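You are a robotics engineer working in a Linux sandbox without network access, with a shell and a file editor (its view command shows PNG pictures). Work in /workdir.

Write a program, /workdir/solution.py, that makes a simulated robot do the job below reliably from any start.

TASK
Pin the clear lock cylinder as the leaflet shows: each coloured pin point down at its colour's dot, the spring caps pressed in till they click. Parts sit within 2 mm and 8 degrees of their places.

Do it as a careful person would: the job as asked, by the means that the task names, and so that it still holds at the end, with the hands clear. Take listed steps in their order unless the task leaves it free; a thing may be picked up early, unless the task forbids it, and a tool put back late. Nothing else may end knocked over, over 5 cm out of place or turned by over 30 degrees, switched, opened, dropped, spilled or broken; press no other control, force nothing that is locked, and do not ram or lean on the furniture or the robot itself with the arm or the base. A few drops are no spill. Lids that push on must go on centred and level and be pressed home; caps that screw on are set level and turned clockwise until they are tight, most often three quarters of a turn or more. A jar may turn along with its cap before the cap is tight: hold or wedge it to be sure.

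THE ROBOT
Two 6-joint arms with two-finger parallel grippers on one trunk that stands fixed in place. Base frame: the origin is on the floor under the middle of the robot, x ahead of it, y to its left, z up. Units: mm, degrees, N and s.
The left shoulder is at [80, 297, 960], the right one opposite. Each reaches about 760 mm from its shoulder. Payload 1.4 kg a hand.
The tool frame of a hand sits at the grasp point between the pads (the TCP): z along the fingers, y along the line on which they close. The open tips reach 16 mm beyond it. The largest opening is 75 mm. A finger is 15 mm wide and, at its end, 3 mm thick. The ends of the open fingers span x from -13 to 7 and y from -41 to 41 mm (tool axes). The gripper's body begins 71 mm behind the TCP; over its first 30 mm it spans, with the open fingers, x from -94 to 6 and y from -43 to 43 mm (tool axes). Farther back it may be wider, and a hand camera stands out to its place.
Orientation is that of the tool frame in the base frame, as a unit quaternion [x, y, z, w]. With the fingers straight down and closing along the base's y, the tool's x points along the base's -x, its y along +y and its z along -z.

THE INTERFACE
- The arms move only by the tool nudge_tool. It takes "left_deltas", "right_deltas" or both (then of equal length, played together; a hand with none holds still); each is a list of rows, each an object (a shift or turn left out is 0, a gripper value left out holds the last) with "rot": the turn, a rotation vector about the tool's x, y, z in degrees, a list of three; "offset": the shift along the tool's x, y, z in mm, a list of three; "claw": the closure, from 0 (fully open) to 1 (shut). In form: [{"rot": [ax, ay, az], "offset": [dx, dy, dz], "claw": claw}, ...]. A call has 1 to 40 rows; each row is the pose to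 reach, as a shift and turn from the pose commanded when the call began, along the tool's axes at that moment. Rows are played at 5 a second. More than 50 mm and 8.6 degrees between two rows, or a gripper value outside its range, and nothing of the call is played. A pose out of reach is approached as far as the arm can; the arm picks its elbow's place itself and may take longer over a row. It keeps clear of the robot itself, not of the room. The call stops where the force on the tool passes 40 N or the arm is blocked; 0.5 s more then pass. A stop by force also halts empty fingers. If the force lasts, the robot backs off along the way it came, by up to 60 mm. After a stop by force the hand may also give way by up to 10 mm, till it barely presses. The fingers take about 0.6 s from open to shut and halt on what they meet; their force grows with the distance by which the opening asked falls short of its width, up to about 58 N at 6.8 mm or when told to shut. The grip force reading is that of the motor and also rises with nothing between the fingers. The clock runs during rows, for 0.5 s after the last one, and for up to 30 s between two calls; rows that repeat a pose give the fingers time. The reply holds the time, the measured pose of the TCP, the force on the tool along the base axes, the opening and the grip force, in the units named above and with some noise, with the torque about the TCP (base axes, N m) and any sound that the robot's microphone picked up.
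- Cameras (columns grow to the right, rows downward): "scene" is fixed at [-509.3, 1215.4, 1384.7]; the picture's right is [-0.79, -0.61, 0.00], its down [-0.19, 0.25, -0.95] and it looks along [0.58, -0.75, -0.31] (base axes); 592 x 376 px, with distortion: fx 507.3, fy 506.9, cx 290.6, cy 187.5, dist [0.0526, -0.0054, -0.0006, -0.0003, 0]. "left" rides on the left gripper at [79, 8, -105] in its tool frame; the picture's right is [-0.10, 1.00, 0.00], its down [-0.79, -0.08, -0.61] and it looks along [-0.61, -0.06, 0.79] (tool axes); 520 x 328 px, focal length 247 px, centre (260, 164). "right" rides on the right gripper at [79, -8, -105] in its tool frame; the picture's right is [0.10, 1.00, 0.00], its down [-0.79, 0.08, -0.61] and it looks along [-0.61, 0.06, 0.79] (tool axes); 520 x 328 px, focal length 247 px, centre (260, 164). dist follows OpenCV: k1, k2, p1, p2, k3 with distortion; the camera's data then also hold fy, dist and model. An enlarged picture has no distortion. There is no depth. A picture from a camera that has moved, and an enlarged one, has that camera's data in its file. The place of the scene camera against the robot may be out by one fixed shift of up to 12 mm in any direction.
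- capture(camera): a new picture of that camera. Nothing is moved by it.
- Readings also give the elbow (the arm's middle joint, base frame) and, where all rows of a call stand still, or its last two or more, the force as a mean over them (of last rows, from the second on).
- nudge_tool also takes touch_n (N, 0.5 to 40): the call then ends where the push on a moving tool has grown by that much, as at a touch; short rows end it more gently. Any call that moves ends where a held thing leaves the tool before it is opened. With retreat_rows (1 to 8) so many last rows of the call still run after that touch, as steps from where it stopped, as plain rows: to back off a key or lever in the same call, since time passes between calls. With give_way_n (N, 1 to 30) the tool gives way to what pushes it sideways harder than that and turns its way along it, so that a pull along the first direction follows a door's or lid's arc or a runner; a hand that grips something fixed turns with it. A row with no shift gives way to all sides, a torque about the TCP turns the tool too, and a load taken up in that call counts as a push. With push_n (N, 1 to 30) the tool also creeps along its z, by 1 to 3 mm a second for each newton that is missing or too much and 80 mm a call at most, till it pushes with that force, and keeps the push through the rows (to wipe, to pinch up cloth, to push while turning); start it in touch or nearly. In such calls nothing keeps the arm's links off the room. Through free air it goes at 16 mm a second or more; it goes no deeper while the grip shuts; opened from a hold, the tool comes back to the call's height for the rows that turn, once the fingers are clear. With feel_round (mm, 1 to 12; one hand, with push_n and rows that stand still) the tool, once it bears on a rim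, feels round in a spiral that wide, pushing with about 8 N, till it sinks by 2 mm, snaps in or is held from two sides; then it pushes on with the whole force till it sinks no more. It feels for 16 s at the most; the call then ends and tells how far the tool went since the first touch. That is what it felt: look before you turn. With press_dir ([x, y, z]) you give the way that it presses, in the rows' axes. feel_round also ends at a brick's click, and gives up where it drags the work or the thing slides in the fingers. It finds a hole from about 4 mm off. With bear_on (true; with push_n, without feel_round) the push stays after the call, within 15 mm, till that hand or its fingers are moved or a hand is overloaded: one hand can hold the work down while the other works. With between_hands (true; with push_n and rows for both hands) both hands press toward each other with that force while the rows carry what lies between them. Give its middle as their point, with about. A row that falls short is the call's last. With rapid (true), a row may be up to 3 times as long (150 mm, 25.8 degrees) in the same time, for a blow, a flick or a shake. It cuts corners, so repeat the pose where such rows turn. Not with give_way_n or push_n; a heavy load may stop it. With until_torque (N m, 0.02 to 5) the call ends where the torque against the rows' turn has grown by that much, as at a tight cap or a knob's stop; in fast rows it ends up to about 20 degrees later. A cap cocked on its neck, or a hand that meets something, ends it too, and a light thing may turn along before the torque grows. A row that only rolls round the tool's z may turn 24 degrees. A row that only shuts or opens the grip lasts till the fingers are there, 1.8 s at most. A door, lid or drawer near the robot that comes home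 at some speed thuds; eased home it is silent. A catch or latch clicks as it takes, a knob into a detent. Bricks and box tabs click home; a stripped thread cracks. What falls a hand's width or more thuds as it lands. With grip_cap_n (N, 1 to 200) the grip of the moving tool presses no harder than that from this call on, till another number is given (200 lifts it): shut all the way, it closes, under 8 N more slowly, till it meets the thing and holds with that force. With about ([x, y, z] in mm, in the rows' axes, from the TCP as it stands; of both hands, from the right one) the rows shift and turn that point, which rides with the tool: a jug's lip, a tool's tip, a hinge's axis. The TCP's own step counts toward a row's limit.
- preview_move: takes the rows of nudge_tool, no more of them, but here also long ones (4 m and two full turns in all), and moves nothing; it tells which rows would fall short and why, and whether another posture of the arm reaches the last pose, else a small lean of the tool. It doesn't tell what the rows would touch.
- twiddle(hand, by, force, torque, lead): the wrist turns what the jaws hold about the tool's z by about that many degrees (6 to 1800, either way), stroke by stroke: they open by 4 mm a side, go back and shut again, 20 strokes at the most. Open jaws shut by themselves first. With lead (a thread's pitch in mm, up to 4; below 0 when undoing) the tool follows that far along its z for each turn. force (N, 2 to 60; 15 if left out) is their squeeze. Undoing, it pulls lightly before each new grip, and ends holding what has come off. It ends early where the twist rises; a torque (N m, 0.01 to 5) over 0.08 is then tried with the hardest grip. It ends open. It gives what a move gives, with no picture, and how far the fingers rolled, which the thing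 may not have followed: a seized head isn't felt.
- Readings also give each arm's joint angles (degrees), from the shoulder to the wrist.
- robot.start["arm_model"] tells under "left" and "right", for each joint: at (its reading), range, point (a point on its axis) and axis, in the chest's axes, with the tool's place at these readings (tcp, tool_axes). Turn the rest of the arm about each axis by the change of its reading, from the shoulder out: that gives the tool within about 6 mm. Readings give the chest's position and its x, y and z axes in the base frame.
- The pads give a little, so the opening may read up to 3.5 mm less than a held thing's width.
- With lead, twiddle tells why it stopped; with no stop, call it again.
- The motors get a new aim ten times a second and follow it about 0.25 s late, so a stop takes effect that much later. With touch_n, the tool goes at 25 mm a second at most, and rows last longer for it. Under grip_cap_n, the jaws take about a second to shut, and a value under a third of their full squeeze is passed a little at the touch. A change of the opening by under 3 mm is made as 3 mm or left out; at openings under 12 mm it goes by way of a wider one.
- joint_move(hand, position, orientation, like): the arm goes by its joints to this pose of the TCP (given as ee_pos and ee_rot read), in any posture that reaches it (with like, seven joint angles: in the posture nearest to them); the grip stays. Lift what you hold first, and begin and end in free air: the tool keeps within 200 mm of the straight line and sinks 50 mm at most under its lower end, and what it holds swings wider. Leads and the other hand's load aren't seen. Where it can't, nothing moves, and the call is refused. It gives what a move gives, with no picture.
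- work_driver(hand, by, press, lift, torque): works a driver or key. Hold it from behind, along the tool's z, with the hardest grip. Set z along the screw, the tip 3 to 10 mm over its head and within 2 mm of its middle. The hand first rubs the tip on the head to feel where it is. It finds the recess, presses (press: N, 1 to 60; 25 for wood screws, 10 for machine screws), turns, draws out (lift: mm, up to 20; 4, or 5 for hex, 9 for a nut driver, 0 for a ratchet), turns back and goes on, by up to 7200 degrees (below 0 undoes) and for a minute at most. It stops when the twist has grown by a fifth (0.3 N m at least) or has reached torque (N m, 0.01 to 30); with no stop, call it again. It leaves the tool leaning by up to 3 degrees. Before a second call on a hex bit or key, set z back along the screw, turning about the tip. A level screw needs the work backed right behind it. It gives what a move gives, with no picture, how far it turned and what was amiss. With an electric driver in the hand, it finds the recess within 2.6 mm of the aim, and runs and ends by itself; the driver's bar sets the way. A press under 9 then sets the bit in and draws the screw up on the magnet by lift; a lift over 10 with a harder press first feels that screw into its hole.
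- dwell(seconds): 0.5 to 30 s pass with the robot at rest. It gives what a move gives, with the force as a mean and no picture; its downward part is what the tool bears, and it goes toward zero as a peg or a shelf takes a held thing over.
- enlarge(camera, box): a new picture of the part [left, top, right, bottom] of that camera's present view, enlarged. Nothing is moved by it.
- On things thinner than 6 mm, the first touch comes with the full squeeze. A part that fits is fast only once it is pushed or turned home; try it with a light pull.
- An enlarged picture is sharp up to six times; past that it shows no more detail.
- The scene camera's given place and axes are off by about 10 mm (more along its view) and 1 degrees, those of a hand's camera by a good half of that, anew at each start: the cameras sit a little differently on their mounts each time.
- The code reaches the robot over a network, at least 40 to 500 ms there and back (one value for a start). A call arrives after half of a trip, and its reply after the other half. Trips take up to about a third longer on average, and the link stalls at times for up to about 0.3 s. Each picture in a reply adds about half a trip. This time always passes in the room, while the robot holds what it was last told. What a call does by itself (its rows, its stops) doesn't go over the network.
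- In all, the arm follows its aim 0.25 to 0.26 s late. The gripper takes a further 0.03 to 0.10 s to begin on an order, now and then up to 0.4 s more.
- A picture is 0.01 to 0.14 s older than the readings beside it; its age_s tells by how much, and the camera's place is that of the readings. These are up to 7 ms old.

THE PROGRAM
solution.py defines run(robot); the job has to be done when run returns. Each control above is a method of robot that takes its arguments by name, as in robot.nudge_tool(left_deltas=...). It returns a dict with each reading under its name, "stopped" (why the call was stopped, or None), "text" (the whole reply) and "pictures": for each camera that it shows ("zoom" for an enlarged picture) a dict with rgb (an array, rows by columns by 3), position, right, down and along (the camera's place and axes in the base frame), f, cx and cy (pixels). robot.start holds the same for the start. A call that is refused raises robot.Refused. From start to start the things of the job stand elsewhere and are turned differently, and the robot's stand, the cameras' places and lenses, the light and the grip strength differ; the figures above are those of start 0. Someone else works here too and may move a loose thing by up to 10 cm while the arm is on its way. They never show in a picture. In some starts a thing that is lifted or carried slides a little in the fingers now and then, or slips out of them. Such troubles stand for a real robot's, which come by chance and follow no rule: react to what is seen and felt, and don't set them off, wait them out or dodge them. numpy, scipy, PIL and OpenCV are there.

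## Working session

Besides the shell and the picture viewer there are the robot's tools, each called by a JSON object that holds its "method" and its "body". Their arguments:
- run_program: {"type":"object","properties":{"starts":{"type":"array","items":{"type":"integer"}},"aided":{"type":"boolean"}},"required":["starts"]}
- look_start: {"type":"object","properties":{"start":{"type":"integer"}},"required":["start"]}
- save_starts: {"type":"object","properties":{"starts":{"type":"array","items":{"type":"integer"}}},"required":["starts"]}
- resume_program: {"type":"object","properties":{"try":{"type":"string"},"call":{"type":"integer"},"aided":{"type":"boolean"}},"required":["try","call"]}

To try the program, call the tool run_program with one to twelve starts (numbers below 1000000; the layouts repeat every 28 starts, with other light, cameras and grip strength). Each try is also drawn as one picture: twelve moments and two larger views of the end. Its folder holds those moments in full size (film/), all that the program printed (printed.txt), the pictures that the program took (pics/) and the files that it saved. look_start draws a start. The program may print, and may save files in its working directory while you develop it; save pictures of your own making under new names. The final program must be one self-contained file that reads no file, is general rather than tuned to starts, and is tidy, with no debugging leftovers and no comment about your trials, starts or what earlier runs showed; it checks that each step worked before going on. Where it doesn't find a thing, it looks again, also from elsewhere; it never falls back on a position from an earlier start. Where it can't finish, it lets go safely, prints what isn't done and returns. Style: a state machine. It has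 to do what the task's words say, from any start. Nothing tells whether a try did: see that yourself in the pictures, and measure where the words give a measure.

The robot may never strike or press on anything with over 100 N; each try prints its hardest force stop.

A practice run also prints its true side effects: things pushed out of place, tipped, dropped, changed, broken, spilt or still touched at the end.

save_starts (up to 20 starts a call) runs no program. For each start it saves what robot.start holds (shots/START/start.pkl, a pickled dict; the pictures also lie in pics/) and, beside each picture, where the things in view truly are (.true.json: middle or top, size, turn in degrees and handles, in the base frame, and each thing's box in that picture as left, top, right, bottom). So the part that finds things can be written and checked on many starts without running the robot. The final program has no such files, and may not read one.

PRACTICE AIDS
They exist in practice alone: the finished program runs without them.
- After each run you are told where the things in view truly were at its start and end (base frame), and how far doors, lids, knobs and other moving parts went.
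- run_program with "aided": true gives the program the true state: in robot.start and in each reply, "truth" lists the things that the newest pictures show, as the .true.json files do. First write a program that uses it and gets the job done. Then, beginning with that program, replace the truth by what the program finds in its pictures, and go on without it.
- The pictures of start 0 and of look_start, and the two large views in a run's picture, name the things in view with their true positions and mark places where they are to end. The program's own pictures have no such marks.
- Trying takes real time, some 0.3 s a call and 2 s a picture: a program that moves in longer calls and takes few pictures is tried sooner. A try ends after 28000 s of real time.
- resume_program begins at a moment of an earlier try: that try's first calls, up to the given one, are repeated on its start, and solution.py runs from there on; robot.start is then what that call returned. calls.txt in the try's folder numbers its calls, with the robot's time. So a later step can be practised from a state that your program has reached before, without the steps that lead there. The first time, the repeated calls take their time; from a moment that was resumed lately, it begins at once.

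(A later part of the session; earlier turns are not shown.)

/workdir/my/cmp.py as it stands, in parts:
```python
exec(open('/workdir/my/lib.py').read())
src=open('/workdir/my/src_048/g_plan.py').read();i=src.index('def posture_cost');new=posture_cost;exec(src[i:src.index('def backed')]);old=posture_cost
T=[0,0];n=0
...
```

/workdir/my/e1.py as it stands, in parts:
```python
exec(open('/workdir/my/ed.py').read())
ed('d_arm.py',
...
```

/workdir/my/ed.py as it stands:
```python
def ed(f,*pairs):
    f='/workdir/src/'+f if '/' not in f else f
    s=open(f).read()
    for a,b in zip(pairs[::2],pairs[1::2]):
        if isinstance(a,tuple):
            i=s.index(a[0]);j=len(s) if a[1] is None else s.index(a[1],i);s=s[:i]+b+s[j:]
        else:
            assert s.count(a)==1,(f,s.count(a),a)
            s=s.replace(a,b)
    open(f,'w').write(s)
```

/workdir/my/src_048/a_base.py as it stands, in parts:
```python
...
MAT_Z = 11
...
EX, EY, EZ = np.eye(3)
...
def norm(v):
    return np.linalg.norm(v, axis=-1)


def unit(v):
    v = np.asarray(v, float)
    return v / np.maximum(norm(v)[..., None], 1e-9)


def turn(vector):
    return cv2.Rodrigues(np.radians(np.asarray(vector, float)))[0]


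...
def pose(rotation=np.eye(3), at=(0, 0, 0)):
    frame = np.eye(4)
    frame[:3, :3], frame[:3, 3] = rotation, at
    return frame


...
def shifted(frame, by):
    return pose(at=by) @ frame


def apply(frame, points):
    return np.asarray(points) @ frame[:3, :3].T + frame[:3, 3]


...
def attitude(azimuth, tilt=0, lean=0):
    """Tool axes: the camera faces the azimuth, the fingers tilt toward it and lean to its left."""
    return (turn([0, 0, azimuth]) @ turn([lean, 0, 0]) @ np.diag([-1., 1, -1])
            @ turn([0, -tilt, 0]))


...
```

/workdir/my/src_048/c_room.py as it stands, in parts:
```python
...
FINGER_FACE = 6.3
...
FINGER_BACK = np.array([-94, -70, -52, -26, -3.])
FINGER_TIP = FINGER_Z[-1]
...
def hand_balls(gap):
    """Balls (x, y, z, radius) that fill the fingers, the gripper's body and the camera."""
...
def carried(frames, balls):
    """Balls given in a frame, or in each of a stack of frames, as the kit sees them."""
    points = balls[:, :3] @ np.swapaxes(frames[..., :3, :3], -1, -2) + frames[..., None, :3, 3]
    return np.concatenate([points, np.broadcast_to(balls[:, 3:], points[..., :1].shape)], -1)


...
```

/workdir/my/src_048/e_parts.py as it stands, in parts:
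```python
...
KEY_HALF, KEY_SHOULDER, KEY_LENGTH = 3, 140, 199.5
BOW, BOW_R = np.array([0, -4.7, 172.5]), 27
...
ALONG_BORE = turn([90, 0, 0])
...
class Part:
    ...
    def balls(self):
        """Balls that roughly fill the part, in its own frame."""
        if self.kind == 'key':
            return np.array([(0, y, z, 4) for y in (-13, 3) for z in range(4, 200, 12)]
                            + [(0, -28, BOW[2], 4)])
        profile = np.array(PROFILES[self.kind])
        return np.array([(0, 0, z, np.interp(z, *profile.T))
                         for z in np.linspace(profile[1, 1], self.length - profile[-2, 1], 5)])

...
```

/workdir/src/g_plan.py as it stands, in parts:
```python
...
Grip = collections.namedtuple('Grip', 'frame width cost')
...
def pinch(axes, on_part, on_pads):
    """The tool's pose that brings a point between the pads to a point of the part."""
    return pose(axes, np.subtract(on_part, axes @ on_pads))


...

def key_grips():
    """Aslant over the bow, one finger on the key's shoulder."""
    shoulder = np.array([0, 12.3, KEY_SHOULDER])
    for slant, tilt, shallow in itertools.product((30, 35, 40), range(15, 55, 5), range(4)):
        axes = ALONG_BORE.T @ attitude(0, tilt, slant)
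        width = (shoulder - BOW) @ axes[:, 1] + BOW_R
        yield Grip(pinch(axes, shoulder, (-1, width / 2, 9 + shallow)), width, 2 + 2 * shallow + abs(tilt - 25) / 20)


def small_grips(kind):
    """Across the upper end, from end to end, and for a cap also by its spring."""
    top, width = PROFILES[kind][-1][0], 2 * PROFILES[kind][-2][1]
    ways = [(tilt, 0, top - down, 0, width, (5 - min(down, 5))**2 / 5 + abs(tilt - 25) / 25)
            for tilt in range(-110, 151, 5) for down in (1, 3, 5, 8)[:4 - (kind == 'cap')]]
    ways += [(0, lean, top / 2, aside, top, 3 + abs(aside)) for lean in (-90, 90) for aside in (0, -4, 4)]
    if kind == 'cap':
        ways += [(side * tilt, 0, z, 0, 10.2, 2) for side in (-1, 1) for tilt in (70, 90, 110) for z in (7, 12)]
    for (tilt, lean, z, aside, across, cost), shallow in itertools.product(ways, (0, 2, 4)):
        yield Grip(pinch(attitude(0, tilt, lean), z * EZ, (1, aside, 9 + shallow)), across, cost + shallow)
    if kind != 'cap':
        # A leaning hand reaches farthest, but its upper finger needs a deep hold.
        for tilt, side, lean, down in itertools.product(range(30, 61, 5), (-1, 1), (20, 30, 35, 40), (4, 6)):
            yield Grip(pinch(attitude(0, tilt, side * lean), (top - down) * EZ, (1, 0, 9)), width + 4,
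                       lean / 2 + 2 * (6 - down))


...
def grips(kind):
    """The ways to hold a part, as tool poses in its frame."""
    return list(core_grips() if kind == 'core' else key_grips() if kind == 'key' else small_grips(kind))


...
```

```bash
cd /workdir; for r in 032_start18 037_start110 037_start122; do echo "=== $r"; grep -E -m1 -B9 -A26 "(core|key) slipped" runs/$r/out.txt | grep -v " loc " | cut -c1-210; tail -2 runs/$r/out.txt | cut -c1-100; done
```

```text
=== 032_start18
#111   fit 0.78 (0.78 1) core(-132.5,-208.4,36.2 [ -2.2  -1.6 106.2]) d [ 1.8  0.2 -0.5] [ 0.2 -0.  -0.1]
#111 == grasp t=202
#112     glide pad [-129.9 -211.1   26.6] miss [-0.6  0.2 -0.2 -0.   0.3 -0.1] F [0.6, 1.1, 2.2] gap 59.2
#112     trim pad [-129.9 -211.1   26.6] miss [-0.6  0.2 -0.2 -0.   0.3 -0.1] F [0.6, 1.1, 2.2] gap 59.2
#113     grip pad [-129.  -211.3   27. ] F [-1.5, -0.4, 2.9] gap 48.9
#114     glide tip [-206.1 -228.4   76.7] [ -1.4  -1.1 105.9] F [0.6, 0.1, -3.2] gap 48.9
#114 == carry t=210
#115 STOP stopped in row 25 (right hand): the held thing left the tool; the commanded pose is now the measured one []
Setback: the core slipped out of the fingers
#116 == recover t=217
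#117 == survey t=218
#133 SELECT {'core': 1} 0.33 cor46
#133 LOOSE {} cap(-121.9,118.3,30.8 h-98 t0) yellow(-82.9,236.4,22.2 h-142 t0) cap(-122.0,-7.7,30.7 h-90 t0) driver(41.2,363.2,10.2 h-58 t0) green(-118.0,185.0,23.7 h145 t0) blue(-35.9,254.3,26.6 h58 t0) cap(-1
#133 == choose t=235
#133 PLAN core(-21.5,-198.3,38.0 [-1.4 -4.5 -4.3]) right bore None cost 8.86 1.65 4.24 w 56 66 z [-0.12 -0.86 -0.5 ] [ -17.   43.   94.   57.   28. -103.]
#133 == approach t=235
#137   fit 0.94 (0.94 1) core(-21.5,-197.4,37.3 [-1.7 -4.7 -4.2]) d [ 0.1  0.9 -0.8] [-0.2  0.1  0.2]
#137 == grasp t=244
#138     glide pad [ -28.4 -262.    29. ] miss [ 1.5 -0.1 -0.2 -0.2 -0.3  0.1] F [0.3, 1.0, 0.4] gap 65.7
#139     trim pad [ -27.8 -262.2   28.7] miss [ 0.9  0.2  0.2 -0.1 -0.1  0. ] F [-1.0, 0.1, 0.6] gap 65.7
#140     grip pad [ -27.5 -262.4   28.7] F [-1.0, 0.2, 0.9] gap 55.2
#141     glide tip [ -15.8 -124.5   78.1] [-1.6 -4.6 -4.2] F [2.2, -0.8, -4.9] gap 55.2
#141 == carry t=253
#145   fit 0.85 (0.85 1) core(-60.7,-0.1,35.0 [ 111.1 -114.8  -38.4]) d [ 0.6  0.8 -0.6] [-0.2 -0.3 -0.2]
#145 == slide_in t=255
#146     trim tip [ -5.2 -28.9  58.6] [-0.1  0.  -0.1] F [-0.7, -0.3, -2.2] gap 55.2
#147     glide tip [ -6.3 -21.9  57.5] [-0.3  0.4 -0.1] F [1.9, -1.0, -3.1] gap 55.2
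#148     lean tip [ -5.2 -15.6  61.2] [0.8 0.  0. ] F [0.0, -1.1, -3.3] gap 55.2
#149     glide tip [-5.5  8.3 60.1] [0.6 0.2 0.3] F [3.0, -0.9, -4.2] gap 55.2
#150     glide tip [-5.2 31.7 60.2] [0.4 0.1 0.3] F [2.9, -0.7, -3.6] gap 55.2
Not done: the key is not in; chamber 1 lacks its key pin; chamber 2 lacks its key pin; chamber 3 lac
calls 601 real 2532 cpu 109
=== 037_start110
#144 PLAN key(82.2,-181.5,44.9 [ 0.2 -0.2  0.1]) right bore None cost 10.16 5.75 1.63 w 63.65 73.65 z [ 0.64 -0.66 -0.38] [-19.  66.  59.  24.  35.   1.]
#144 == approach t=269
#148   fit 0.74 (0.74 1) key(82.0,-181.2,44.8 [-0.1 -0.8  0.4]) d [-0.2  0.3 -0.1] [-0.3  0.2  0.6]
#148 == grasp t=274
#149     glide pad [  82.3 -253.5   39.5] miss [ 1.5  4.5  1.8 -0.5 -0.4  0.3] F [-0.6, 0.3, 1.5] gap 73.9
#152     trim pad [  84.4 -249.7   41.7] miss [-0.6  0.7 -0.4 -0.7 -0.1 -0.3] F [-3.1, 1.5, 0.4] gap 73.9
#153     grip pad [  84.3 -249.7   41.8] F [-2.0, 2.0, -0.1] gap 61.7
#154 STOP stopped in row 9 (right hand): the held thing left the tool; the commanded pose is now the measured one []
Setback: the key slipped out of the fingers
#155 == recover t=287
#156 == survey t=289
#172 SELECT {'key': 1} 0.37 
#188 SELECT {'key': 1} 0.35 
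#246 SELECT {'key': 1} 0.2 
#246 LOOSE {'key': 1} cap(-121.9,-7.9,30.8 h-95 t0) cap(-121.9,34.2,30.7 h-72 t0) purple(-19.9,169.0,28.1 h31 t0) blue(-56.9,203.9,26.7 h134 t0) yellow(-152.0,266.2,22.2 h-80 t0) cap(-89.3,-125.5,18.1 h-172 t84
#246 == rescue t=409
#246 == choose t=409
Setback: no key is found within reach
Not done: the key is not in; chamber 1 lacks its key pin; chamber 2 lacks its key pin; chamber 3 lac
calls 723 real 1159 cpu 170
=== 037_start122
#127 PLAN core(-69.7,-283.4,37.7 [-1.2 -1.4 80.9]) right mat None cost 13.9 1.75 2.43 w 49.4 59.4 z [ 0. -1. -0.] [ 8. 45. 89. 48.  1. 19.]
#127 == approach t=229
#131   fit 0.73 (0.73 1) core(-69.7,-283.4,36.9 [-1.5 -1.1 80.7]) d [ 0.   0.  -0.8] [-0.1 -0.2 -0.4]
#131 == grasp t=237
#132     glide pad [ -71.2 -283.5   25.5] miss [ 0.7  0.3  1.4 -0.  -0.4 -0.1] F [-0.4, -0.3, 1.3] gap 59.1
#134     trim pad [ -70.9 -283.3   26.4] miss [ 0.5  0.1  0.5 -0.  -0.5  0. ] F [-2.4, -0.7, -1.0] gap 59.1
#135     grip pad [ -70.8 -283.5   26.2] F [-1.7, -0.6, -0.2] gap 48.5
#136 STOP stopped in row 11 (right hand): the held thing left the tool; the commanded pose is now the measured one []
Setback: the core slipped out of the fingers
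#137 == recover t=248
#138 == survey t=250
#154 SELECT {'core': 1} 0.37 cor42
#154 LOOSE {} cap(-122.0,76.0,30.3 h38 t0) blue(-59.9,240.2,26.6 h-90 t0) cap(-121.9,33.8,30.4 h81 t0) yellow(-139.2,251.2,22.0 h53 t0) driver(13.0,393.0,9.9 h-44 t0) cap(-146.4,-88.8,18.2 h81 t84) red(-99.0,37
#154 == rescue t=270
#154 == choose t=270
#154 PLAN core(-70.1,-284.0,38.1 [-1.5 -0.6 80.3]) right mat None cost 13.34 1.75 1.8 w 49.4 59.4 z [ 0. -1. -0.] [ 8. 45. 89. 48.  0. 19.]
#154 == approach t=270
#158   fit 0.75 (0.75 1) core(-70.2,-284.1,37.6 [-1.7 -0.6 80.3]) d [-0.  -0.2 -0.5] [-0.1 -0.  -0. ]
#158 == grasp t=280
#159     glide pad [ -73.  -284.4   24.4] miss [ 2.1  0.3  3.2  0.  -0.4 -0.1] F [2.4, 0.0, -0.3] gap 58.9
#162     trim pad [ -71.2 -284.    27.9] miss [ 0.3 -0.1 -0.3 -0.  -0.6 -0.6] F [-2.2, -0.9, 0.4] gap 58.9
#163     grip pad [ -70.9 -284.    28. ] F [-1.5, -0.4, 0.4] gap 48.5
#164     glide tip [-143.9 -271.3   77.9] [-1.8 -0.5 79.6] F [0.1, 0.6, -4.7] gap 48.5
#164 == carry t=291
#168   fit 0.66 (0.31 37) core(-1.1,0.1,9.1 [126.5 127.    1.1]) d [0.1 0.1 6.8] [-0.4  0.3 -0. ]
#168 == lay_down t=296
#169     glide tip [  26.7 -124.1   38.8] [ 0.1  0.5 -1.2] F [-0.7, -0.4, -0.8] gap 48.4
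#169     trim tip [  26.7 -124.1   38.8] [ 0.1  0.5 -1.2] F [-0.7, -0.4, -0.8] gap 48.4
#170     glide tip [  26.8 -124.3   38.9] [ 0.   0.4 -1.1] F [-2.5, 0.0, 2.2] gap 48.4
#171     grip pad [  29.7 -195.3   35.6] F [-0.7, 0.5, 0.7] gap 59.4
The cylinder is pinned.
calls 809 real 1835 cpu 208
```

```bash
cd /workdir; export OMP_NUM_THREADS=1 OPENBLAS_NUM_THREADS=1; cp -r src my/src_051; python3 - <<'E'
exec(open('my/ed.py').read())
ed('e_parts.py',
"""                            + [(0, -28, BOW[2], 4)])
""","""                            + [(0, -28, BOW[2], 4), (0, 18, BOW[2], 4)])
""")
ed('g_plan.py',
("def key_grips():","def small_grips"),
'''def key_grips():
    """Aslant over the bow, one finger on the key's shoulder; a fallen key with the very fingertips."""
    shoulder = np.array([0, 12.3, KEY_SHOULDER])
    for slant, tilt, shallow in itertools.product((30, 35, 40), range(15, 55, 5), range(4)):
        axes = ALONG_BORE.T @ attitude(0, tilt, slant)
        width = (shoulder - BOW) @ axes[:, 1] + BOW_R
        yield Grip(pinch(axes, shoulder, (-1, width / 2, 9 + shallow)), width, 2 + 2 * shallow + abs(tilt - 25) / 20)
    span = unit(shoulder - BOW)
    bow_end, blade = BOW - BOW_R * span, np.array([(0, -17.4, 131), (0, 6.8, 131)])
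    for ends, tilts in (((bow_end, shoulder), (-44, -40, -36, 34, 38)), (blade, (-20, 0, 20))):
        for face, (a, b), tilt in itertools.product((-1, 1), (ends, ends[::-1]), tilts):
            across = unit(b - a)
            axes = np.array([np.cross(across, face * EX), across, face * EX]).T @ turn([0, tilt, 0])
            corner = np.array([FINGER_FACE if tilt < 0 else FINGER_BACK[-1] if tilt else 1.5, 0, FINGER_TIP])
            yield Grip(pinch(axes, (a + b) / 2 + 2 * face * EX, corner), norm(b - a), 8)


''')
E
cat > my/kf2.py <<'E'
exec(open('/workdir/my/lib.py').read())
def key_rest(roll):
    f=pose(ALONG_BORE@turn(roll*EZ)@turn([5*(roll==0),0,0]));f=shifted(f,-apply(f,BOW));f[2,3]+=MAT_Z+(3 if roll else BOW_R);return f
f=key_rest(0);print(apply(f,[(0,-17.4,6),(0,-4.7-27,172.5)]))
for r in (90,-90): print(r,key_rest(r).round(2))
G=grips('key')[96:]
for g in G[:20]:
    for r in (90,-90):
        t=key_rest(r)@g.frame
        if t[2,2]<0:
            b=carried(t,hand_balls(g.width+10));u=key_rest(0)@g.frame;c=carried(u,hand_balls(g.width+10))
            print(r,t[:3,2].round(2),t[:3,0].round(2),'flat low %.1f body %.1f'%((b[:,2]-b[:,3]).min()-11,(b[-24:,2]-b[-24:,3]).min()-11),'upright',u[:3,2].round(2),u[:3,0].round(2),'%.1f'%((c[:,2]-c[:,3]).min()-11))
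E
python3 my/kf2.py
```

```text
[[  0.   166.97  39.86]
 [  0.     2.35  11.1 ]]
90 [[  0.   -1.    0.   -4.7]
 [  0.    0.   -1.  172.5]
 [  1.    0.    0.   14. ]
 [  0.    0.    0.    1. ]]
-90 [[  0.    1.    0.    4.7]
 [ -0.    0.   -1.  172.5]
 [ -1.    0.    0.   14. ]
 [  0.    0.    0.    1. ]]
90 [ 0.62  0.32 -0.72] [-0.64 -0.33 -0.69] flat low 1.3 body 18.8 upright [-0.72  0.37 -0.59] [-0.69 -0.39  0.61] -12.2
90 [ 0.57  0.3  -0.77] [-0.68 -0.36 -0.64] flat low 1.2 body 29.1 upright [-0.77  0.35 -0.54] [-0.64 -0.41  0.65] -19.4
90 [ 0.52  0.27 -0.81] [-0.72 -0.37 -0.59] flat low 1.2 body 39.1 upright [-0.81  0.32 -0.5 ] [-0.59 -0.44  0.68] -26.6
90 [-0.5  -0.26 -0.83] [-0.73 -0.38  0.56] flat low 0.7 body 13.1 upright [-0.83 -0.3   0.47] [ 0.56 -0.45  0.7 ] -130.8
90 [-0.55 -0.29 -0.79] [-0.7  -0.37  0.62] flat low 0.7 body 5.1 upright [-0.79 -0.33  0.52] [ 0.62 -0.42  0.66] -138.4
90 [-0.62 -0.32 -0.72] [ 0.64  0.33 -0.69] flat low 1.3 body 18.8 upright [-0.72 -0.37  0.59] [-0.69  0.39 -0.61] -118.9
90 [-0.57 -0.3  -0.77] [ 0.68  0.36 -0.64] flat low 1.2 body 29.1 upright [-0.77 -0.35  0.54] [-0.64  0.41 -0.65] -116.4
90 [-0.52 -0.27 -0.81] [ 0.72  0.37 -0.59] flat low 1.2 body 39.1 upright [-0.81 -0.32  0.5 ] [-0.59  0.44 -0.68] -113.2
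90 [ 0.5   0.26 -0.83] [0.73 0.38 0.56] flat low 0.7 body 13.1 upright [-0.83  0.3  -0.47] [ 0.56  0.45 -0.7 ] 2.5
90 [ 0.55  0.29 -0.79] [0.7  0.37 0.62] flat low 0.7 body 5.1 upright [-0.79  0.33 -0.52] [ 0.62  0.42 -0.66] 2.8
-90 [ 0.62 -0.32 -0.72] [-0.64  0.33 -0.69] flat low 1.3 body 18.8 upright [ 0.72 -0.37  0.59] [ 0.69  0.39 -0.61] -118.9
-90 [ 0.57 -0.3  -0.77] [-0.68  0.36 -0.64] flat low 1.2 body 29.1 upright [ 0.77 -0.35  0.54] [ 0.64  0.41 -0.65] -116.4
-90 [ 0.52 -0.27 -0.81] [-0.72  0.37 -0.59] flat low 1.2 body 39.1 upright [ 0.81 -0.32  0.5 ] [ 0.59  0.44 -0.68] -113.2
-90 [-0.5   0.26 -0.83] [-0.73  0.38  0.56] flat low 0.7 body 13.1 upright [ 0.83  0.3  -0.47] [-0.56  0.45 -0.7 ] 2.5
-90 [-0.55  0.29 -0.79] [-0.7   0.37  0.62] flat low 0.7 body 5.1 upright [ 0.79  0.33 -0.52] [-0.62  0.42 -0.66] 2.8
-90 [-0.62  0.32 -0.72] [ 0.64 -0.33 -0.69] flat low 1.3 body 18.8 upright [ 0.72  0.37 -0.59] [ 0.69 -0.39  0.61] -12.2
-90 [-0.57  0.3  -0.77] [ 0.68 -0.36 -0.64] flat low 1.2 body 29.1 upright [ 0.77  0.35 -0.54] [ 0.64 -0.41  0.65] -19.4
-90 [-0.52  0.27 -0.81] [ 0.72 -0.37 -0.59] flat low 1.2 body 39.1 upright [ 0.81  0.32 -0.5 ] [ 0.59 -0.44  0.68] -26.6
-90 [ 0.5  -0.26 -0.83] [ 0.73 -0.38  0.56] flat low 0.7 body 13.1 upright [ 0.83 -0.3   0.47] [-0.56 -0.45  0.7 ] -130.8
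-90 [ 0.55 -0.29 -0.79] [ 0.7  -0.37  0.62] flat low 0.7 body 5.1 upright [ 0.79 -0.33  0.52] [-0.62 -0.42  0.66] -138.4
```

```bash
cd /workdir; export OMP_NUM_THREADS=1 OPENBLAS_NUM_THREADS=1; sed -i 's/turn(\[5\*(roll==0),0,0\])/turn([-4.9*(roll==0),0,0])/; s/if t\[2,2\]<0:/if t[2,2]<0 and (key_rest(0)@g.frame)[2,2]<0 and r==90:/' my/kf2.py; python3 my/kf2.py | tail -n +1 | grep -v "^ \[\|^-*90 \[\["
```

```text
[[  0.   164.81  11.12]
90 [ 0.62  0.32 -0.72] [-0.64 -0.33 -0.69] flat low 1.3 body 18.8 upright [-0.72  0.27 -0.64] [-0.69 -0.28  0.66] -6.6
90 [ 0.57  0.3  -0.77] [-0.68 -0.36 -0.64] flat low 1.2 body 29.1 upright [-0.77  0.25 -0.59] [-0.64 -0.3   0.71] -14.5
90 [ 0.52  0.27 -0.81] [-0.72 -0.37 -0.59] flat low 1.2 body 39.1 upright [-0.81  0.23 -0.54] [-0.59 -0.31  0.75] -22.4
90 [ 0.5   0.26 -0.83] [0.73 0.38 0.56] flat low 0.7 body 13.1 upright [-0.83  0.22 -0.52] [ 0.56  0.32 -0.76] 5.0
90 [ 0.55  0.29 -0.79] [0.7  0.37 0.62] flat low 0.7 body 5.1 upright [-0.79  0.24 -0.57] [ 0.62  0.3  -0.73] 7.5
```

```bash
cd /workdir; ls; wc -l src/*.py; for f in src/*.py; do cmp -s $f my/src_051/$(basename $f) || echo differs $f; done; ls runs | tail -8
```

```text
__pycache__
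ex
my
pics
runs
shots
solution.py
src
start0
sur
   202 src/a_base.py
   356 src/b_edges.py
   120 src/c_room.py
   410 src/d_arm.py
   135 src/dev.py
   192 src/e_parts.py
   438 src/f_find.py
   327 src/g_plan.py
   577 src/h_job.py
    31 src/kin0.py
    40 src/x0.py
    82 src/x1.py
     3 src/z_run.py
  2913 total
differs src/e_parts.py
differs src/g_plan.py
048_start2025
048_start2026
048_start2027
048_start2034
048_start2044
049_start2025
050_start2025
051_start2025
```

```bash
cd /workdir; cat src/h_job.py
```

```text
# ---------------------------------------------------------------- the job

KIT = collections.Counter(core=1, key=1, driver=6, cap=6, **dict.fromkeys(PIN_LENGTH, 1))
BENCH_MIDDLE = np.array([-50, 100, 0])
LOOKOUTS = list(itertools.product(((22, 88, 76), (5, 100, 72), (30, 70, 70)), (0, -15, 15)))
MOST_SETBACKS = 12                                  # in a row, with no part fitted in between
MOST_TIME = 4000                                    # seconds, after which no new step is begun


class Job:
    """The state machine. Each state is a method that returns the next one."""

    def __init__(self, robot):
        self.robot = robot
        self.arms = [Arm(robot, 'left'), Arm(robot, 'right')]
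        self.arms[0].other, self.arms[1].other = self.arms[::-1]
        self.rng = np.random.default_rng(1)
        self.loose = []                             # parts whose places are known, not yet fitted
        self.seated = {}                            # core and key, once they are in
        self.stacks = [[] for _ in CHAMBERS]        # what each chamber holds
        self.clicked = set()                        # chambers whose caps are home
        self.dots = None                            # each chamber's colour
        self.last_seen = None                       # where a part went missing
        self.ghosts = []                            # parts that were not where they seemed to be
        self.pending = None                         # the state that a setback must not skip
        self.arm = self.part = self.plan = self.site = self.goal = self.gap = None
        self.layer = self.tries = self.setbacks = self.lookout = 0

    # ---- getting about

    def parts(self):
        return self.loose + [part.moved(Lock.frame) for part in sum(self.stacks, [*self.seated.values()])]

    def rods(self, but=None):
        return (rods_of(part for part in self.parts() if part is not but)
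                + body_rods(*[arm.root[:3, 3] for arm in self.arms]))

    def go(self, arm, q, gap=None):
        """Takes an arm to other joint readings by a free way, the other arm resting at home."""
        if joint_room(q) < -2:
            raise Trouble(f'the {arm.name} hand cannot reach')
        if q is not arm.home:
            self.park(arm.other)
        self.arm = arm
        if gap is not None and gap < arm.gap - 3:
            arm.grip(gap)
        rods = self.rods() + [(ball[:3], EZ, ball[3], ball[3] + 10) for ball in arm.other.balls()]
        balls = np.vstack([hand_balls(width) for width in {arm.gap, arm.gap if gap is None else gap}])
        if arm.held:
            balls = np.vstack([balls, carried(arm.held.frame, arm.held.balls())])

        def room(path):
            return clearance(np.array([np.vstack([carried(arm.tool(at), balls), link_balls(arm.root, at)])
                                       for at in path]), rods)

        if not arm.travel(*arm.route(q, room), gap=gap):
            raise Trouble(f'the {arm.name} arm was stopped on its way')

    def park(self, arm):
        if np.abs(arm.q - arm.home).max() > 5:
            self.go(arm, arm.home)

    def peer(self, point, sight, distance):
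        """Brings the camera that suits best to look at a point along a direction."""
        def fault(eyes):
            return 100 * norm(unit(point - eyes) - unit(sight))

        places = [(arm, viewpoint(arm, point, distance, fault, self.rods())) for arm in self.arms]
        arm, q = min(places, key=lambda place: fault(apply(place[0].tool(place[1]), place[0].lens[:3, 3]))
                     + 20 * (place[0] is not self.arm))
        self.go(arm, q)
        return arm

    def watch(self, arm, *sights):
        """Close-ups, each given as (point, span), with the hand's place corrected by them."""
        views = arm.at_rest(lambda: [arm.snap(), *itertools.starmap(arm.close_up, sights)])
        arm.locate(views, self.rods() + (arm.load().rods() if arm.held else []))
        return views[1:]

    # ---- finding the kit and the hands' true places

    def find_kit(self, arm):
        """Gives an arm a first idea of where it stands; each attempt looks from a new posture."""
        arm.unlearn()
        ahead = -25 * arm.side
        if arm.other.in_kit is not None:
            ahead = heading(apply(arm.other.shoulder @ inv(arm.other.root), (-90, 40, 0)) - arm.shoulder[:3, 3])
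        for _ in LOOKOUTS:
            posture, sweep = LOOKOUTS[self.lookout % len(LOOKOUTS)]
            self.lookout += 1
            arm.travel(np.array([ahead + sweep * arm.side, *posture, 0, 0]))
            view = arm.snap()
            view.camera = shifted(arm.shoulder @ forward(arm.q) @ arm.mount, -BENCH_HEIGHT * EZ)
            camera = find_kit(view)
            if camera is not None:
                arm.in_kit = shifted(arm.shoulder, camera[:3, 3] - view.eye - BENCH_HEIGHT * EZ)
                x, information, *_ = fit_camera([view], camera, np.diag([1, 1, 1, .2, .2, .2])**2)
                arm.learn(camera @ twist(x), information)
                return
        raise Trouble(f'the {arm.name} camera does not find the kit')

    def calibrate(self, arm):
        """Looks at the kit from ever more different postures, then at the fingers."""
        rng, lock, matched = np.random.default_rng(self.setbacks), Lock.frame, []
        for _ in range(20000):
            target = rng.uniform((-120, 100 * arm.side, MAT_Z), (0, 160 + 100 * arm.side, MAT_Z))
            axes = attitude(rng.uniform(-100, 100), rng.uniform(-25, 25), rng.normal() * 12)
            sight, lens = axes @ (-.45, 0, .89), axes @ arm.mount[:3, 3]
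            distance = (rng.uniform(180, 215) + lens[2] - MAT_Z) / sight[2]
            q = arm.solve(pose(axes, target + sight * distance - lens))
            near = np.abs(q - arm.q).max() < 25 + 20 * sum(matched)
            if near and joint_room(q) > 2 and q[2] < 135 and abs(q[4]) < 40:
                arm.travel(q)
                matched.append(arm.locate([arm.at_rest(arm.snap)]) > .6 - .02 * self.setbacks)
                if len(matched) > min(sum(matched) + 1, 12):
                    break
                if sum(matched) >= 7:
                    arm.learn_fingers()
                    if arm.knows_fingers:
                        return
        Lock.frame = lock
        raise Trouble(f'the {arm.name} hand cannot be calibrated')

    def wake(self):
        for arm in self.arms:
            arm.anchor()
        for arm in self.arms:
            arm.travel(arm.home, gap=0)
        for arm in self.arms:
            if not arm.knows_fingers:
                self.find_kit(arm)
                self.calibrate(arm)
                self.lookout = 0
                arm.travel(arm.home, gap=0)
        return self.survey

    # ---- finding the parts

    def overlook(self, count, middle, spread):
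        """Views down on the bench, most of them round a place."""
        spots = bench_spots(30)
        weights = 1 / (1 + (norm(spots[:, :2] - middle[:2]) / spread)**4)
        views = []
        for arm, q in vantages(self.arms, spots, weights, count, self.rng):
            self.go(arm, q, gap=0)
            views.append(arm.at_rest(arm.panorama))
            arm.locate(views[-1:], self.rods())
        return views

    def missing(self):
        return KIT - collections.Counter(part.kind for part in self.parts())

    def forget(self, part):
        """Has a part looked for anew, doubting what was taken for it."""
        self.loose.remove(part)
        self.ghosts.append(part)

    def survey(self):
        """Looks for the missing parts: where one was last seen, all over the bench, then at its end."""
        end = BENCH_MIDDLE + (-500 if 'core' in self.missing() else 280) * EY
        rounds, views = [(11, BENCH_MIDDLE, 400, .2), (4, end, 150, .2)], []
        if self.last_seen is not None and len(self.ghosts) < 2:
            rounds[:0] = [(3, self.last_seen, 80, .37), (3, self.last_seen, 160, .35)]
        self.last_seen = None
        for count, middle, spread, least in rounds:
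            if not self.missing():
                break
            views += self.overlook(count, middle, spread)
            if Leaflet.frame is None:
                Leaflet.frame = find_leaflet(views)
            candidates = [(score - .08 * sum(overlap(part, ghost) for ghost in self.ghosts), part)
                          for score, part in Search(views).candidates(self.missing(), middle, 1.7 * spread)]
            self.loose += [refit(part, views, 1)[0]
                           for part in select(candidates, self.missing(), self.parts(), least)]
        return self.rescue if self.dots else self.read_dots

    def read_dots(self):
        """Reads the dots from fairly wide views, as a close one of the dark plinth washes them out."""
        middle = Lock.to_kit([DOT_X, np.mean(CHAMBERS), DOT_Z])
        for sight, span in (((1, 0, -.8), 200), ((1, .6, -1.5), 260), ((1, -.6, -.5), 120)):
            order, margin = dot_colours(self.watch(self.peer(middle, sight, 230), (middle, span)))
            if margin > .25 - .015 * self.setbacks:
                self.dots = order
                return self.rescue
        raise Trouble('the dots cannot be read')

    # ---- taking a part

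    def kind_for(self, chamber):
        return (self.dots[chamber], 'driver', 'cap')[self.layer]

    def due(self):
        """The kinds and sites of which one is to be done next, by the leaflet's order."""
        for kind in ('core', 'key'):
            if kind not in self.seated:
                return [(kind, bore_site(kind))]
        self.layer = min(*map(len, self.stacks), 2)
        return [(self.kind_for(k), hole_site(k))
                for k, stack in enumerate(self.stacks) if len(stack) == self.layer]

    def rescue(self):
        """Plans to stand a cap in the rack that leans on the board's edge and could roll off the bench."""
        holes = [hole for hole in range(len(CHAMBERS), len(CHAMBERS + RACK))
                 if all(norm(part.middle - mouth_of(hole)) > 15 for part in self.loose)]
        for part in self.loose if self.setbacks < 4 and not self.seated else []:
            if part.kind == 'cap' and .2 < abs(part.axis[2]) < .98:
                source = site_of(part)
                plans = [best_plan(self.arms, 'cap', source, hole_site(hole), self.rods(part), EASY + 8)
                         for hole in holes]
                if any(plans):
                    self.part, self.plan = part, min(filter(None, plans), key=lambda plan: plan.cost)
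                    return self.approach
        return self.choose

    def choose(self):
        """Settles on a part and a plan for it: straight to its site, or by way of a better place."""
        due, options = self.due(), []
        self.pending, self.tries = None, 0
        if not due or self.setbacks >= MOST_SETBACKS:
            return self.finish
        for part in sorted(self.loose, key=lambda part: (part.axis[2] > .9) == (part.kind == 'cap')):
            sites = sorted((site for kind, site in due if kind == part.kind),
                           key=lambda site: abs(site.frames[0, 1, 3] - part.middle[1]))
            source = site_of(part)
            for site in sites[:1] + sites[1:][-1:]:
                plan = best_plan(self.arms, part.kind, source, site, self.rods(part), HOPELESS)
                options.append((plan.cost if plan else HOPELESS, plan, part, source, site))
                if options[-1][0] < EASY:
                    self.part, self.plan = part, plan
                    return self.approach
        for cost, plan, part, source, site in sorted(options, key=lambda option: option[0]):
            if cost > EASY + 8 and part.kind != 'key':
                plan = relay_plan(self.arms, part.kind, source, site, self.rods(part),
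                                  cost - 2 if plan else 2 * cost, self.rng) or plan
            if plan:
                self.part, self.plan = part, plan
                return self.approach
        for part in {option[2] for option in options}:
            self.forget(part)
        if 'key' in self.seated:
            self.pending = self.inspect
        raise Trouble(f'no {due[0][0]} is found within reach')

    def approach(self):
        """Brings the open fingers over the part and makes sure of how it lies."""
        arm, part, pick = self.plan.arm, self.part, self.plan.pick
        try:
            self.go(arm, arm.solve(backed(pick.tool, site_of(part).approach[2])), pick.gap)
        except Trouble:
            arm.shunned.append(pick.tool)
            raise
        found = confirm(part, self.watch(arm, *sights_of(part)), self.rods(part))
        if found is None:
            self.forget(part)
            self.last_seen = part.middle
            raise Trouble(f'the {part.kind} is not where it was seen')
        change = found.frame @ inv(part.frame)
        if part.small:
            change = pose(swing(part.axis, found.axis), found.middle) @ pose(at=-part.middle)
        much = norm(found.middle - part.middle) > 4 or norm(turn_of(change)) > 10
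        part.frame, self.goal = found.frame, change @ pick.tool
        if much:
            raise Trouble(f'the {part.kind} lies otherwise than was thought')
        return self.grasp

    def grasp(self):
        arm, part, grip = self.arm, self.part, self.plan.grip
        around = opened(self.goal, (self.plan.pick.gap - grip.width) * part.small)
        above = backed(around, .8 * site_of(part).approach[2])
        if norm(arm.miss(above, 9 * EZ)[:2]) > 2.5:
            arm.glide(above, 6)
            arm.trim(above, 9 * EZ, (2, 2, 4), 3, 2)
        if not arm.glide(around, 6) or arm.miss(around, 9 * EZ)[2] < -5:
            raise Trouble(f'the fingers cannot get down to the {part.kind}')
        arm.trim(around, 9 * EZ, (1, 1, 1), 2)
        if around[2, 3] > self.goal[2, 3] + .7:
            arm.glide(self.goal)
        held = Part(part.kind, inv(arm.tool()) @ self.goal @ inv(grip.frame))
        arm.grip(0)
        if not max(grip.width - 7, 2) < arm.gap < grip.width + 2:
            arm.grip(self.plan.pick.gap)
            raise Trouble(f'the fingers missed the {part.kind}')
        self.loose.remove(part)
        arm.held, self.site = squared(held), self.plan.site
        width = arm.gap
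        arm.glide(shifted(self.goal, site_of(part).approach), 6)
        if part.small and arm.gap < width - 2:
            arm.glide(shifted(self.goal, 2 * EZ), 6)
            self.gap, self.last_seen = self.plan.pick.gap, part.middle
            self.let_go(above)
            raise Trouble(f'the {part.kind} slid in the fingers and was put back')
        return self.carry

    def gauge(self):
        """Finds how the held part sits in the fingers, and by how much that has changed."""
        arm, before = self.arm, self.arm.held
        if self.site.name == 'hole':
            self.watch(arm, (mouth_of(self.site.hole), 70))
        else:
            self.watch(arm)
        views = [arm.close_up(*sight) for sight in sights_of(arm.load())]
        found = fit_in_hand(before, arm.tool(), views)
        if found is None and self.site.name != 'mat':
            raise Trouble(f'the {before.kind} is not seen in the fingers')
        arm.held = found or before
        return angle(arm.held.axis, before.axis) + norm(arm.held.middle - before.middle)

    def carry(self):
        """Takes the held part to where its way into the site begins."""
        arm, site = self.arm, self.site
        for _ in range(3):
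            stand = site.release(arm, self.plan.grip._replace(frame=inv(arm.held.frame)), self.rods())
            self.goal, self.gap = stand.tool @ arm.held.frame, stand.gap
            self.go(arm, arm.solve(shifted(stand.tool, site.approach)))
            if self.gauge() < 8:
                break
        return dict(bore=self.slide_in, hole=self.drop_in, mat=self.lay_down)[site.name]

    # ---- letting it go where it belongs

    def let_go(self, clear):
        """Opens the fingers and takes the hand to a pose clear of the part."""
        self.arm.held = None
        self.arm.grip(self.gap)
        self.arm.glide(clear, 6)

    def fitted(self, check):
        """Notes that a part has gone in, and which state is to make sure of it."""
        self.pending, self.ghosts, self.setbacks = check, [], 0
        for arm in self.arms:
            arm.shunned, arm.sounds = [], ''

    def lay_down(self):
        arm = self.arm
        tool = self.goal @ inv(arm.held.frame)
        arm.glide(shifted(tool, 3 * EZ), 6)
        arm.trim(shifted(tool, 2 * EZ), arm.held.middle, (3, 3, 1.5), 1.5, 3)
        arm.glide(shifted(tool, -.5 * EZ), 1)
        place = min(self.site.frames, key=lambda frame: np.abs(frame - self.goal).sum())
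        self.loose.insert(0, Part(arm.held.kind, place))
        self.let_go(backed(arm.tool(), self.site.approach[2]))
        return self.choose

    def slide_in(self):
        """Feels the core into the housing, or the key into the core, and slides it along."""
        arm, kind = self.arm, self.arm.held.kind
        way, last = TRAVEL[kind], (inv(seat_of(kind)) @ self.goal)[2, 3]
        inward = Lock.frame[:3, 1]

        def short():
            return apply(inv(seat_of(kind)), arm.load().tip)[2]

        def tool(back):
            return seat_of(kind, back) @ inv(arm.held.frame)

        def feel(rest, push, sideways):
            toward = unit(arm.miss(tool(short()), nose)[:3])
            arm.lean(rest, nose, sweeping(push * inward, sideways * toward))

        for _ in range(5):
            nose = apply(arm.held.frame, NOSE[kind])
            if short() > way + 20:
                arm.glide(tool(way + 12), 5)
            arm.trim(tool(way + 4), nose, (.7, 1.5, .8), .8, 4)
            arm.glide(tool(way - 2), 3)
            rest = arm.aim
            for sideways in (1.2, 1.6, 2, 2.4):
                if short() > way - 4:
                    feel(rest, 1.2, sideways)
            stalls, step = 3 * (short() > way - 3), 8
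            for _ in range(60):
                before = short()
                if stalls >= 3 or before <= last + 4:
                    break
                arm.glide(tool(max(before - step, last)), 5, push=arm.give(arm.q, nose, 1.5 * inward))
                if short() > before - 3:
                    feel(arm.aim, 1 + stalls, 2)
                stalls, step = (stalls + 1, 8) if short() > before - 3 else (0, min(step + 6, 20))
            if short() < max(last + 8, 35):
                break
            arm.glide(tool(way + 12), 5)
            self.gauge()
        else:
            raise Trouble(f'the {kind} does not go in')
        arm.glide(arm.tool(), 5)
        self.seated[kind] = arm.load().moved(inv(Lock.frame))
        self.fitted(self.check_seat)
        self.let_go(arm.tool() @ pose(at=-55 * EZ))
        return self.push_home

    def push_home(self):
        """Pushes with the shut fingers on the end of the core, or of the key once that is in."""
        kind, part = list(self.seated.items())[-1]
        inward, short = Lock.frame[:3, 1], max(SEATED[kind][1] - part.tip[1], 0)
        arm, tool, pad = best_touch([self.arm, self.arm.other], apply(seat_of(kind), BUTT[kind]),
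                                    -(short + 18) * inward, rods_of(self.loose))
        self.go(arm, arm.solve(shifted(tool, -(short + 18) * inward)), gap=0)
        arm.glide(shifted(tool, -2 * inward), 4, push=arm.give(arm.q, pad, inward))
        arm.lean(arm.aim, pad, (1 + .2 * min(self.tries, 3)) * np.r_[0:6, 5, 5, 3, 0][:, None] * inward)
        arm.glide(shifted(arm.tool(), -15 * inward), 5)
        self.seated = {kind: Part(kind, pose(ALONG_BORE, SEATED[kind])) for kind in self.seated}
        self.tries += 1
        return self.check_seat

    def check_seat(self):
        """Looks how far core and key are in."""
        def fit(guess, shift):
            return guess.fit(views, np.diag([.3, .5, 2 * shift, .1, .1, 3])**2)

        kind, last = list(self.seated.items())[-1]
        front = Lock.to_kit([LOCK_X, LOCK_FRONT - 20 + last.tip[1] - SEATED[kind][1], BORE_Z])
        views = self.watch(self.peer(front, (1, .8, -1), 190), (front, 100))
        for part in self.seated.values():
            short = SEATED[part.kind][1] - part.tip[1]
            guesses = [Part(part.kind, seat_of(part.kind, short + more)) for more in (0, *range(-8, 72, 8))]
            found, share = best_fit(guesses[0], fit, guesses[1:], .6)
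            if share > .35:
                part.frame = inv(Lock.frame) @ found.frame
        if share <= .35:
            self.last_seen, self.pending = Lock.to_kit(self.seated.pop(kind).middle), None
            raise Trouble(f'the {kind} is not seen in the lock')
        if all(abs(part.tip[1] - SEATED[part.kind][1]) < .9 + .3 * self.tries for part in self.seated.values()):
            return self.choose
        if self.tries > 3:
            self.pending = self.push_home
            raise Trouble(f'the {kind} does not go home')
        return self.push_home

    def drop_in(self):
        """Feels a pin or cap into the mouth of its hole, and lets it go there."""
        arm, hole = self.arm, self.site.hole
        out = unit((mouth_of(hole) - arm.root[:3, 3]) * (1, 1, 0))

        def height():
            return (arm.load().tip - mouth_of(hole))[2]

        def astray():
            return norm((arm.load().tip - mouth_of(hole))[:2]) > 7

        def tool(above):
            return pose(self.goal[:3, :3], mouth_of(hole) + above * EZ + offset * out) @ inv(arm.held.frame)

        for offset in (-1, -2.5, .5, -1, -4, 2):
            arm.glide(tool(4), 4)
            arm.trim(tool(3), arm.held.tip, (.8, .8, 2), 1.5, 3)
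            arm.glide(tool(-3), 2)
            for k in range(2):
                if height() > -5 and not astray():
                    share = np.linspace(0, 1, 13)[:, None]
                    round_about = (5 * np.cos(2 * np.pi * share) * out
                                   + 2.5 * np.sin(2 * np.pi * share) * np.cross(EZ, out))
                    arm.lean(arm.solve(tool(-1)), arm.held.tip, (k + .3 + share) / 3.3 * round_about - 3.5 * EZ)
            if height() < -3.6 and not astray():
                arm.glide(tool(-sink_of(inv(arm.held.frame))), 3)
                if height() < -4:
                    break
            arm.glide(shifted(arm.tool(), (3 - min(height(), 0)) * EZ), 4)
            arm.glide(tool(10), 4)
            if self.gauge() > 8:
                self.setbacks += 1
                return self.carry if self.setbacks < MOST_SETBACKS else self.recover
        else:
            raise Trouble(f'the {arm.held.kind} does not go into its hole')
        if hole >= len(CHAMBERS):
            self.loose.append(Part('cap', pose(at=mouth_of(hole) - CAP_SHANK * EZ)))
            self.let_go(backed(arm.tool(), 25))
            return self.rescue
        self.stacks[hole].append(in_chamber(arm.held.kind, hole))
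        self.fitted(self.inspect)
        self.let_go(backed(arm.tool(), 25))
        if self.unpressed():
            return self.press
        return self.inspect if len(set(map(len, self.stacks))) == 1 else self.choose

    def unpressed(self):
        return [k for k, stack in enumerate(self.stacks) if len(stack) == 3 and k not in self.clicked]

    def press(self):
        """Presses a cap with the shut fingertips, ever harder, till it clicks."""
        chamber = self.unpressed()[0]
        cap = self.stacks[chamber][-1]
        top = Lock.to_kit(cap.tip + (cap.length + 1) * EZ)
        arm, tool, pad = best_touch([self.arm, self.arm.other], top, -EZ, rods_of(self.loose))
        self.go(arm, arm.solve(shifted(tool, 15 * EZ)), gap=0)
        self.watch(arm, (top, 60))
        arm.glide(shifted(tool, 4 * EZ), 4)
        arm.trim(shifted(tool, 3 * EZ), pad, (1, 1, 2), 2)
        arm.glide(shifted(tool, -EZ), 2)
        for force in range(8, 33, 4):
            centring = np.clip(.7 * arm.miss(tool, pad)[:3] * (1, 1, 0), -3, 3)
            growing = np.arange(force - 3 if force > 8 else 1, force + 1)[:, None]
            pressed = arm.lean(arm.solve(tool), pad, centring - growing * EZ)
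            if not pressed or 'snap' in arm.sounds or norm(arm.miss(tool, pad)[:3] * (1, 1, .8)) > 6:
                break
        arm.lean(arm.q, pad, -np.linspace(force * pressed, 0, 6)[:, None] * EZ)
        arm.glide(shifted(tool, 20 * EZ))
        self.tries += 1
        if 'snap' not in arm.sounds:
            raise Trouble('a cap did not click')
        self.clicked.add(chamber)
        self.fitted(self.inspect)
        return self.inspect if len(set(map(len, self.stacks))) == 1 else self.choose

    def inspect(self):
        """Looks through the housing's side which chambers hold their part of the layer in work."""
        parts = [in_chamber(self.kind_for(k), k) for k in range(len(CHAMBERS))]
        middle, seen = Lock.to_kit(LOCK_MIDDLE + (95, 105, 125)[self.layer] * EZ), set(self.clicked)
        for sight in ((1, 0, -.6), (1, .4, -.5), (1, -.4, -.7)):
            views = self.watch(self.peer(middle, sight, 220), (middle + 27 * EY, 70), (middle - 27 * EY, 70))
            seen |= {k for k, part in enumerate(parts) if seen_in_lock(part, views)}
            if seen >= {k for k, stack in enumerate(self.stacks) if len(stack) > self.layer}:
                break
        for k, stack in enumerate(self.stacks):
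            stack[self.layer:] = [parts[k]] * (k in seen)
        return self.press if self.unpressed() and self.tries < 3 else self.survey

    # ---- when something goes wrong, and the end

    def recover(self):
        """Gets the hand clear, and what it holds laid down, and goes on from what is known."""
        arm, tired = self.arm, self.setbacks >= MOST_SETBACKS
        if arm is None:
            return self.finish if tired else self.wake
        arm.shunned.append(arm.tool())
        if arm.held:
            if self.setbacks > MOST_SETBACKS + 3:
                return self.abandon
            if arm.held.kind != 'key' or tired:
                self.site = refuge(arm.held.kind, self.rods(), self.rng)
            return self.carry
        if arm.lost:
            part, arm.lost = arm.lost, None
            self.last_seen = part.middle
            if self.seated and self.site.name == 'hole' and norm(part.tip - mouth_of(self.site.hole)) < 30:
                self.pending = self.inspect
            if self.site.name == 'bore' and norm(part.tip - seat_of(part.kind)[:3, 3]) < TRAVEL[part.kind] - 10:
                self.seated[part.kind], self.pending = part.moved(inv(Lock.frame)), self.check_seat
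        arm.travel(*arm.risen(arm.q, 40))
        return self.finish if tired else self.pending or self.survey

    def abandon(self):
        """Lowers a part that cannot be carried on till it meets something, and leaves it there."""
        arm, tool, rods = self.arm, self.arm.tool(), self.rods()
        self.gap = min(arm.gap + 10, FULL_GAP)
        balls = np.vstack([hand_balls(self.gap), carried(arm.held.frame, arm.held.balls())])
        while clearance(carried(tool, balls), rods) > 1 and joint_room(arm.solve(shifted(tool, -EZ))) > 0:
            tool = shifted(tool, -EZ)
        arm.glide(tool, 4)
        self.let_go(backed(tool, 30))
        return self.finish

    def finish(self):
        for arm in self.arms:
            if self.arm is None:
                arm.travel(arm.home)
            else:
                self.park(arm)

    def report(self):
        left = [f'the {kind} is not in' for kind in ('core', 'key') if kind not in self.seated]
        for k, stack in enumerate(self.stacks):
            if k not in self.clicked:
                lacks = ('its key pin', 'its driver pin', 'its spring cap', 'the click of its cap')[len(stack)]
                left.append(f'chamber {k + 1} lacks {lacks}')
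        print('Not done: ' + '; '.join(left) if left else 'The cylinder is pinned.')

    def run(self, state):
        while state:
            if self.arms[0].reply['time'] > MOST_TIME:
                self.setbacks = max(self.setbacks, MOST_SETBACKS)
            try:
                state = state()
            except (Trouble, self.robot.Refused) as trouble:
                print('Setback:', trouble)
                self.setbacks += 1
                state = self.recover if self.setbacks < MOST_SETBACKS + 8 else None
        self.report()
```

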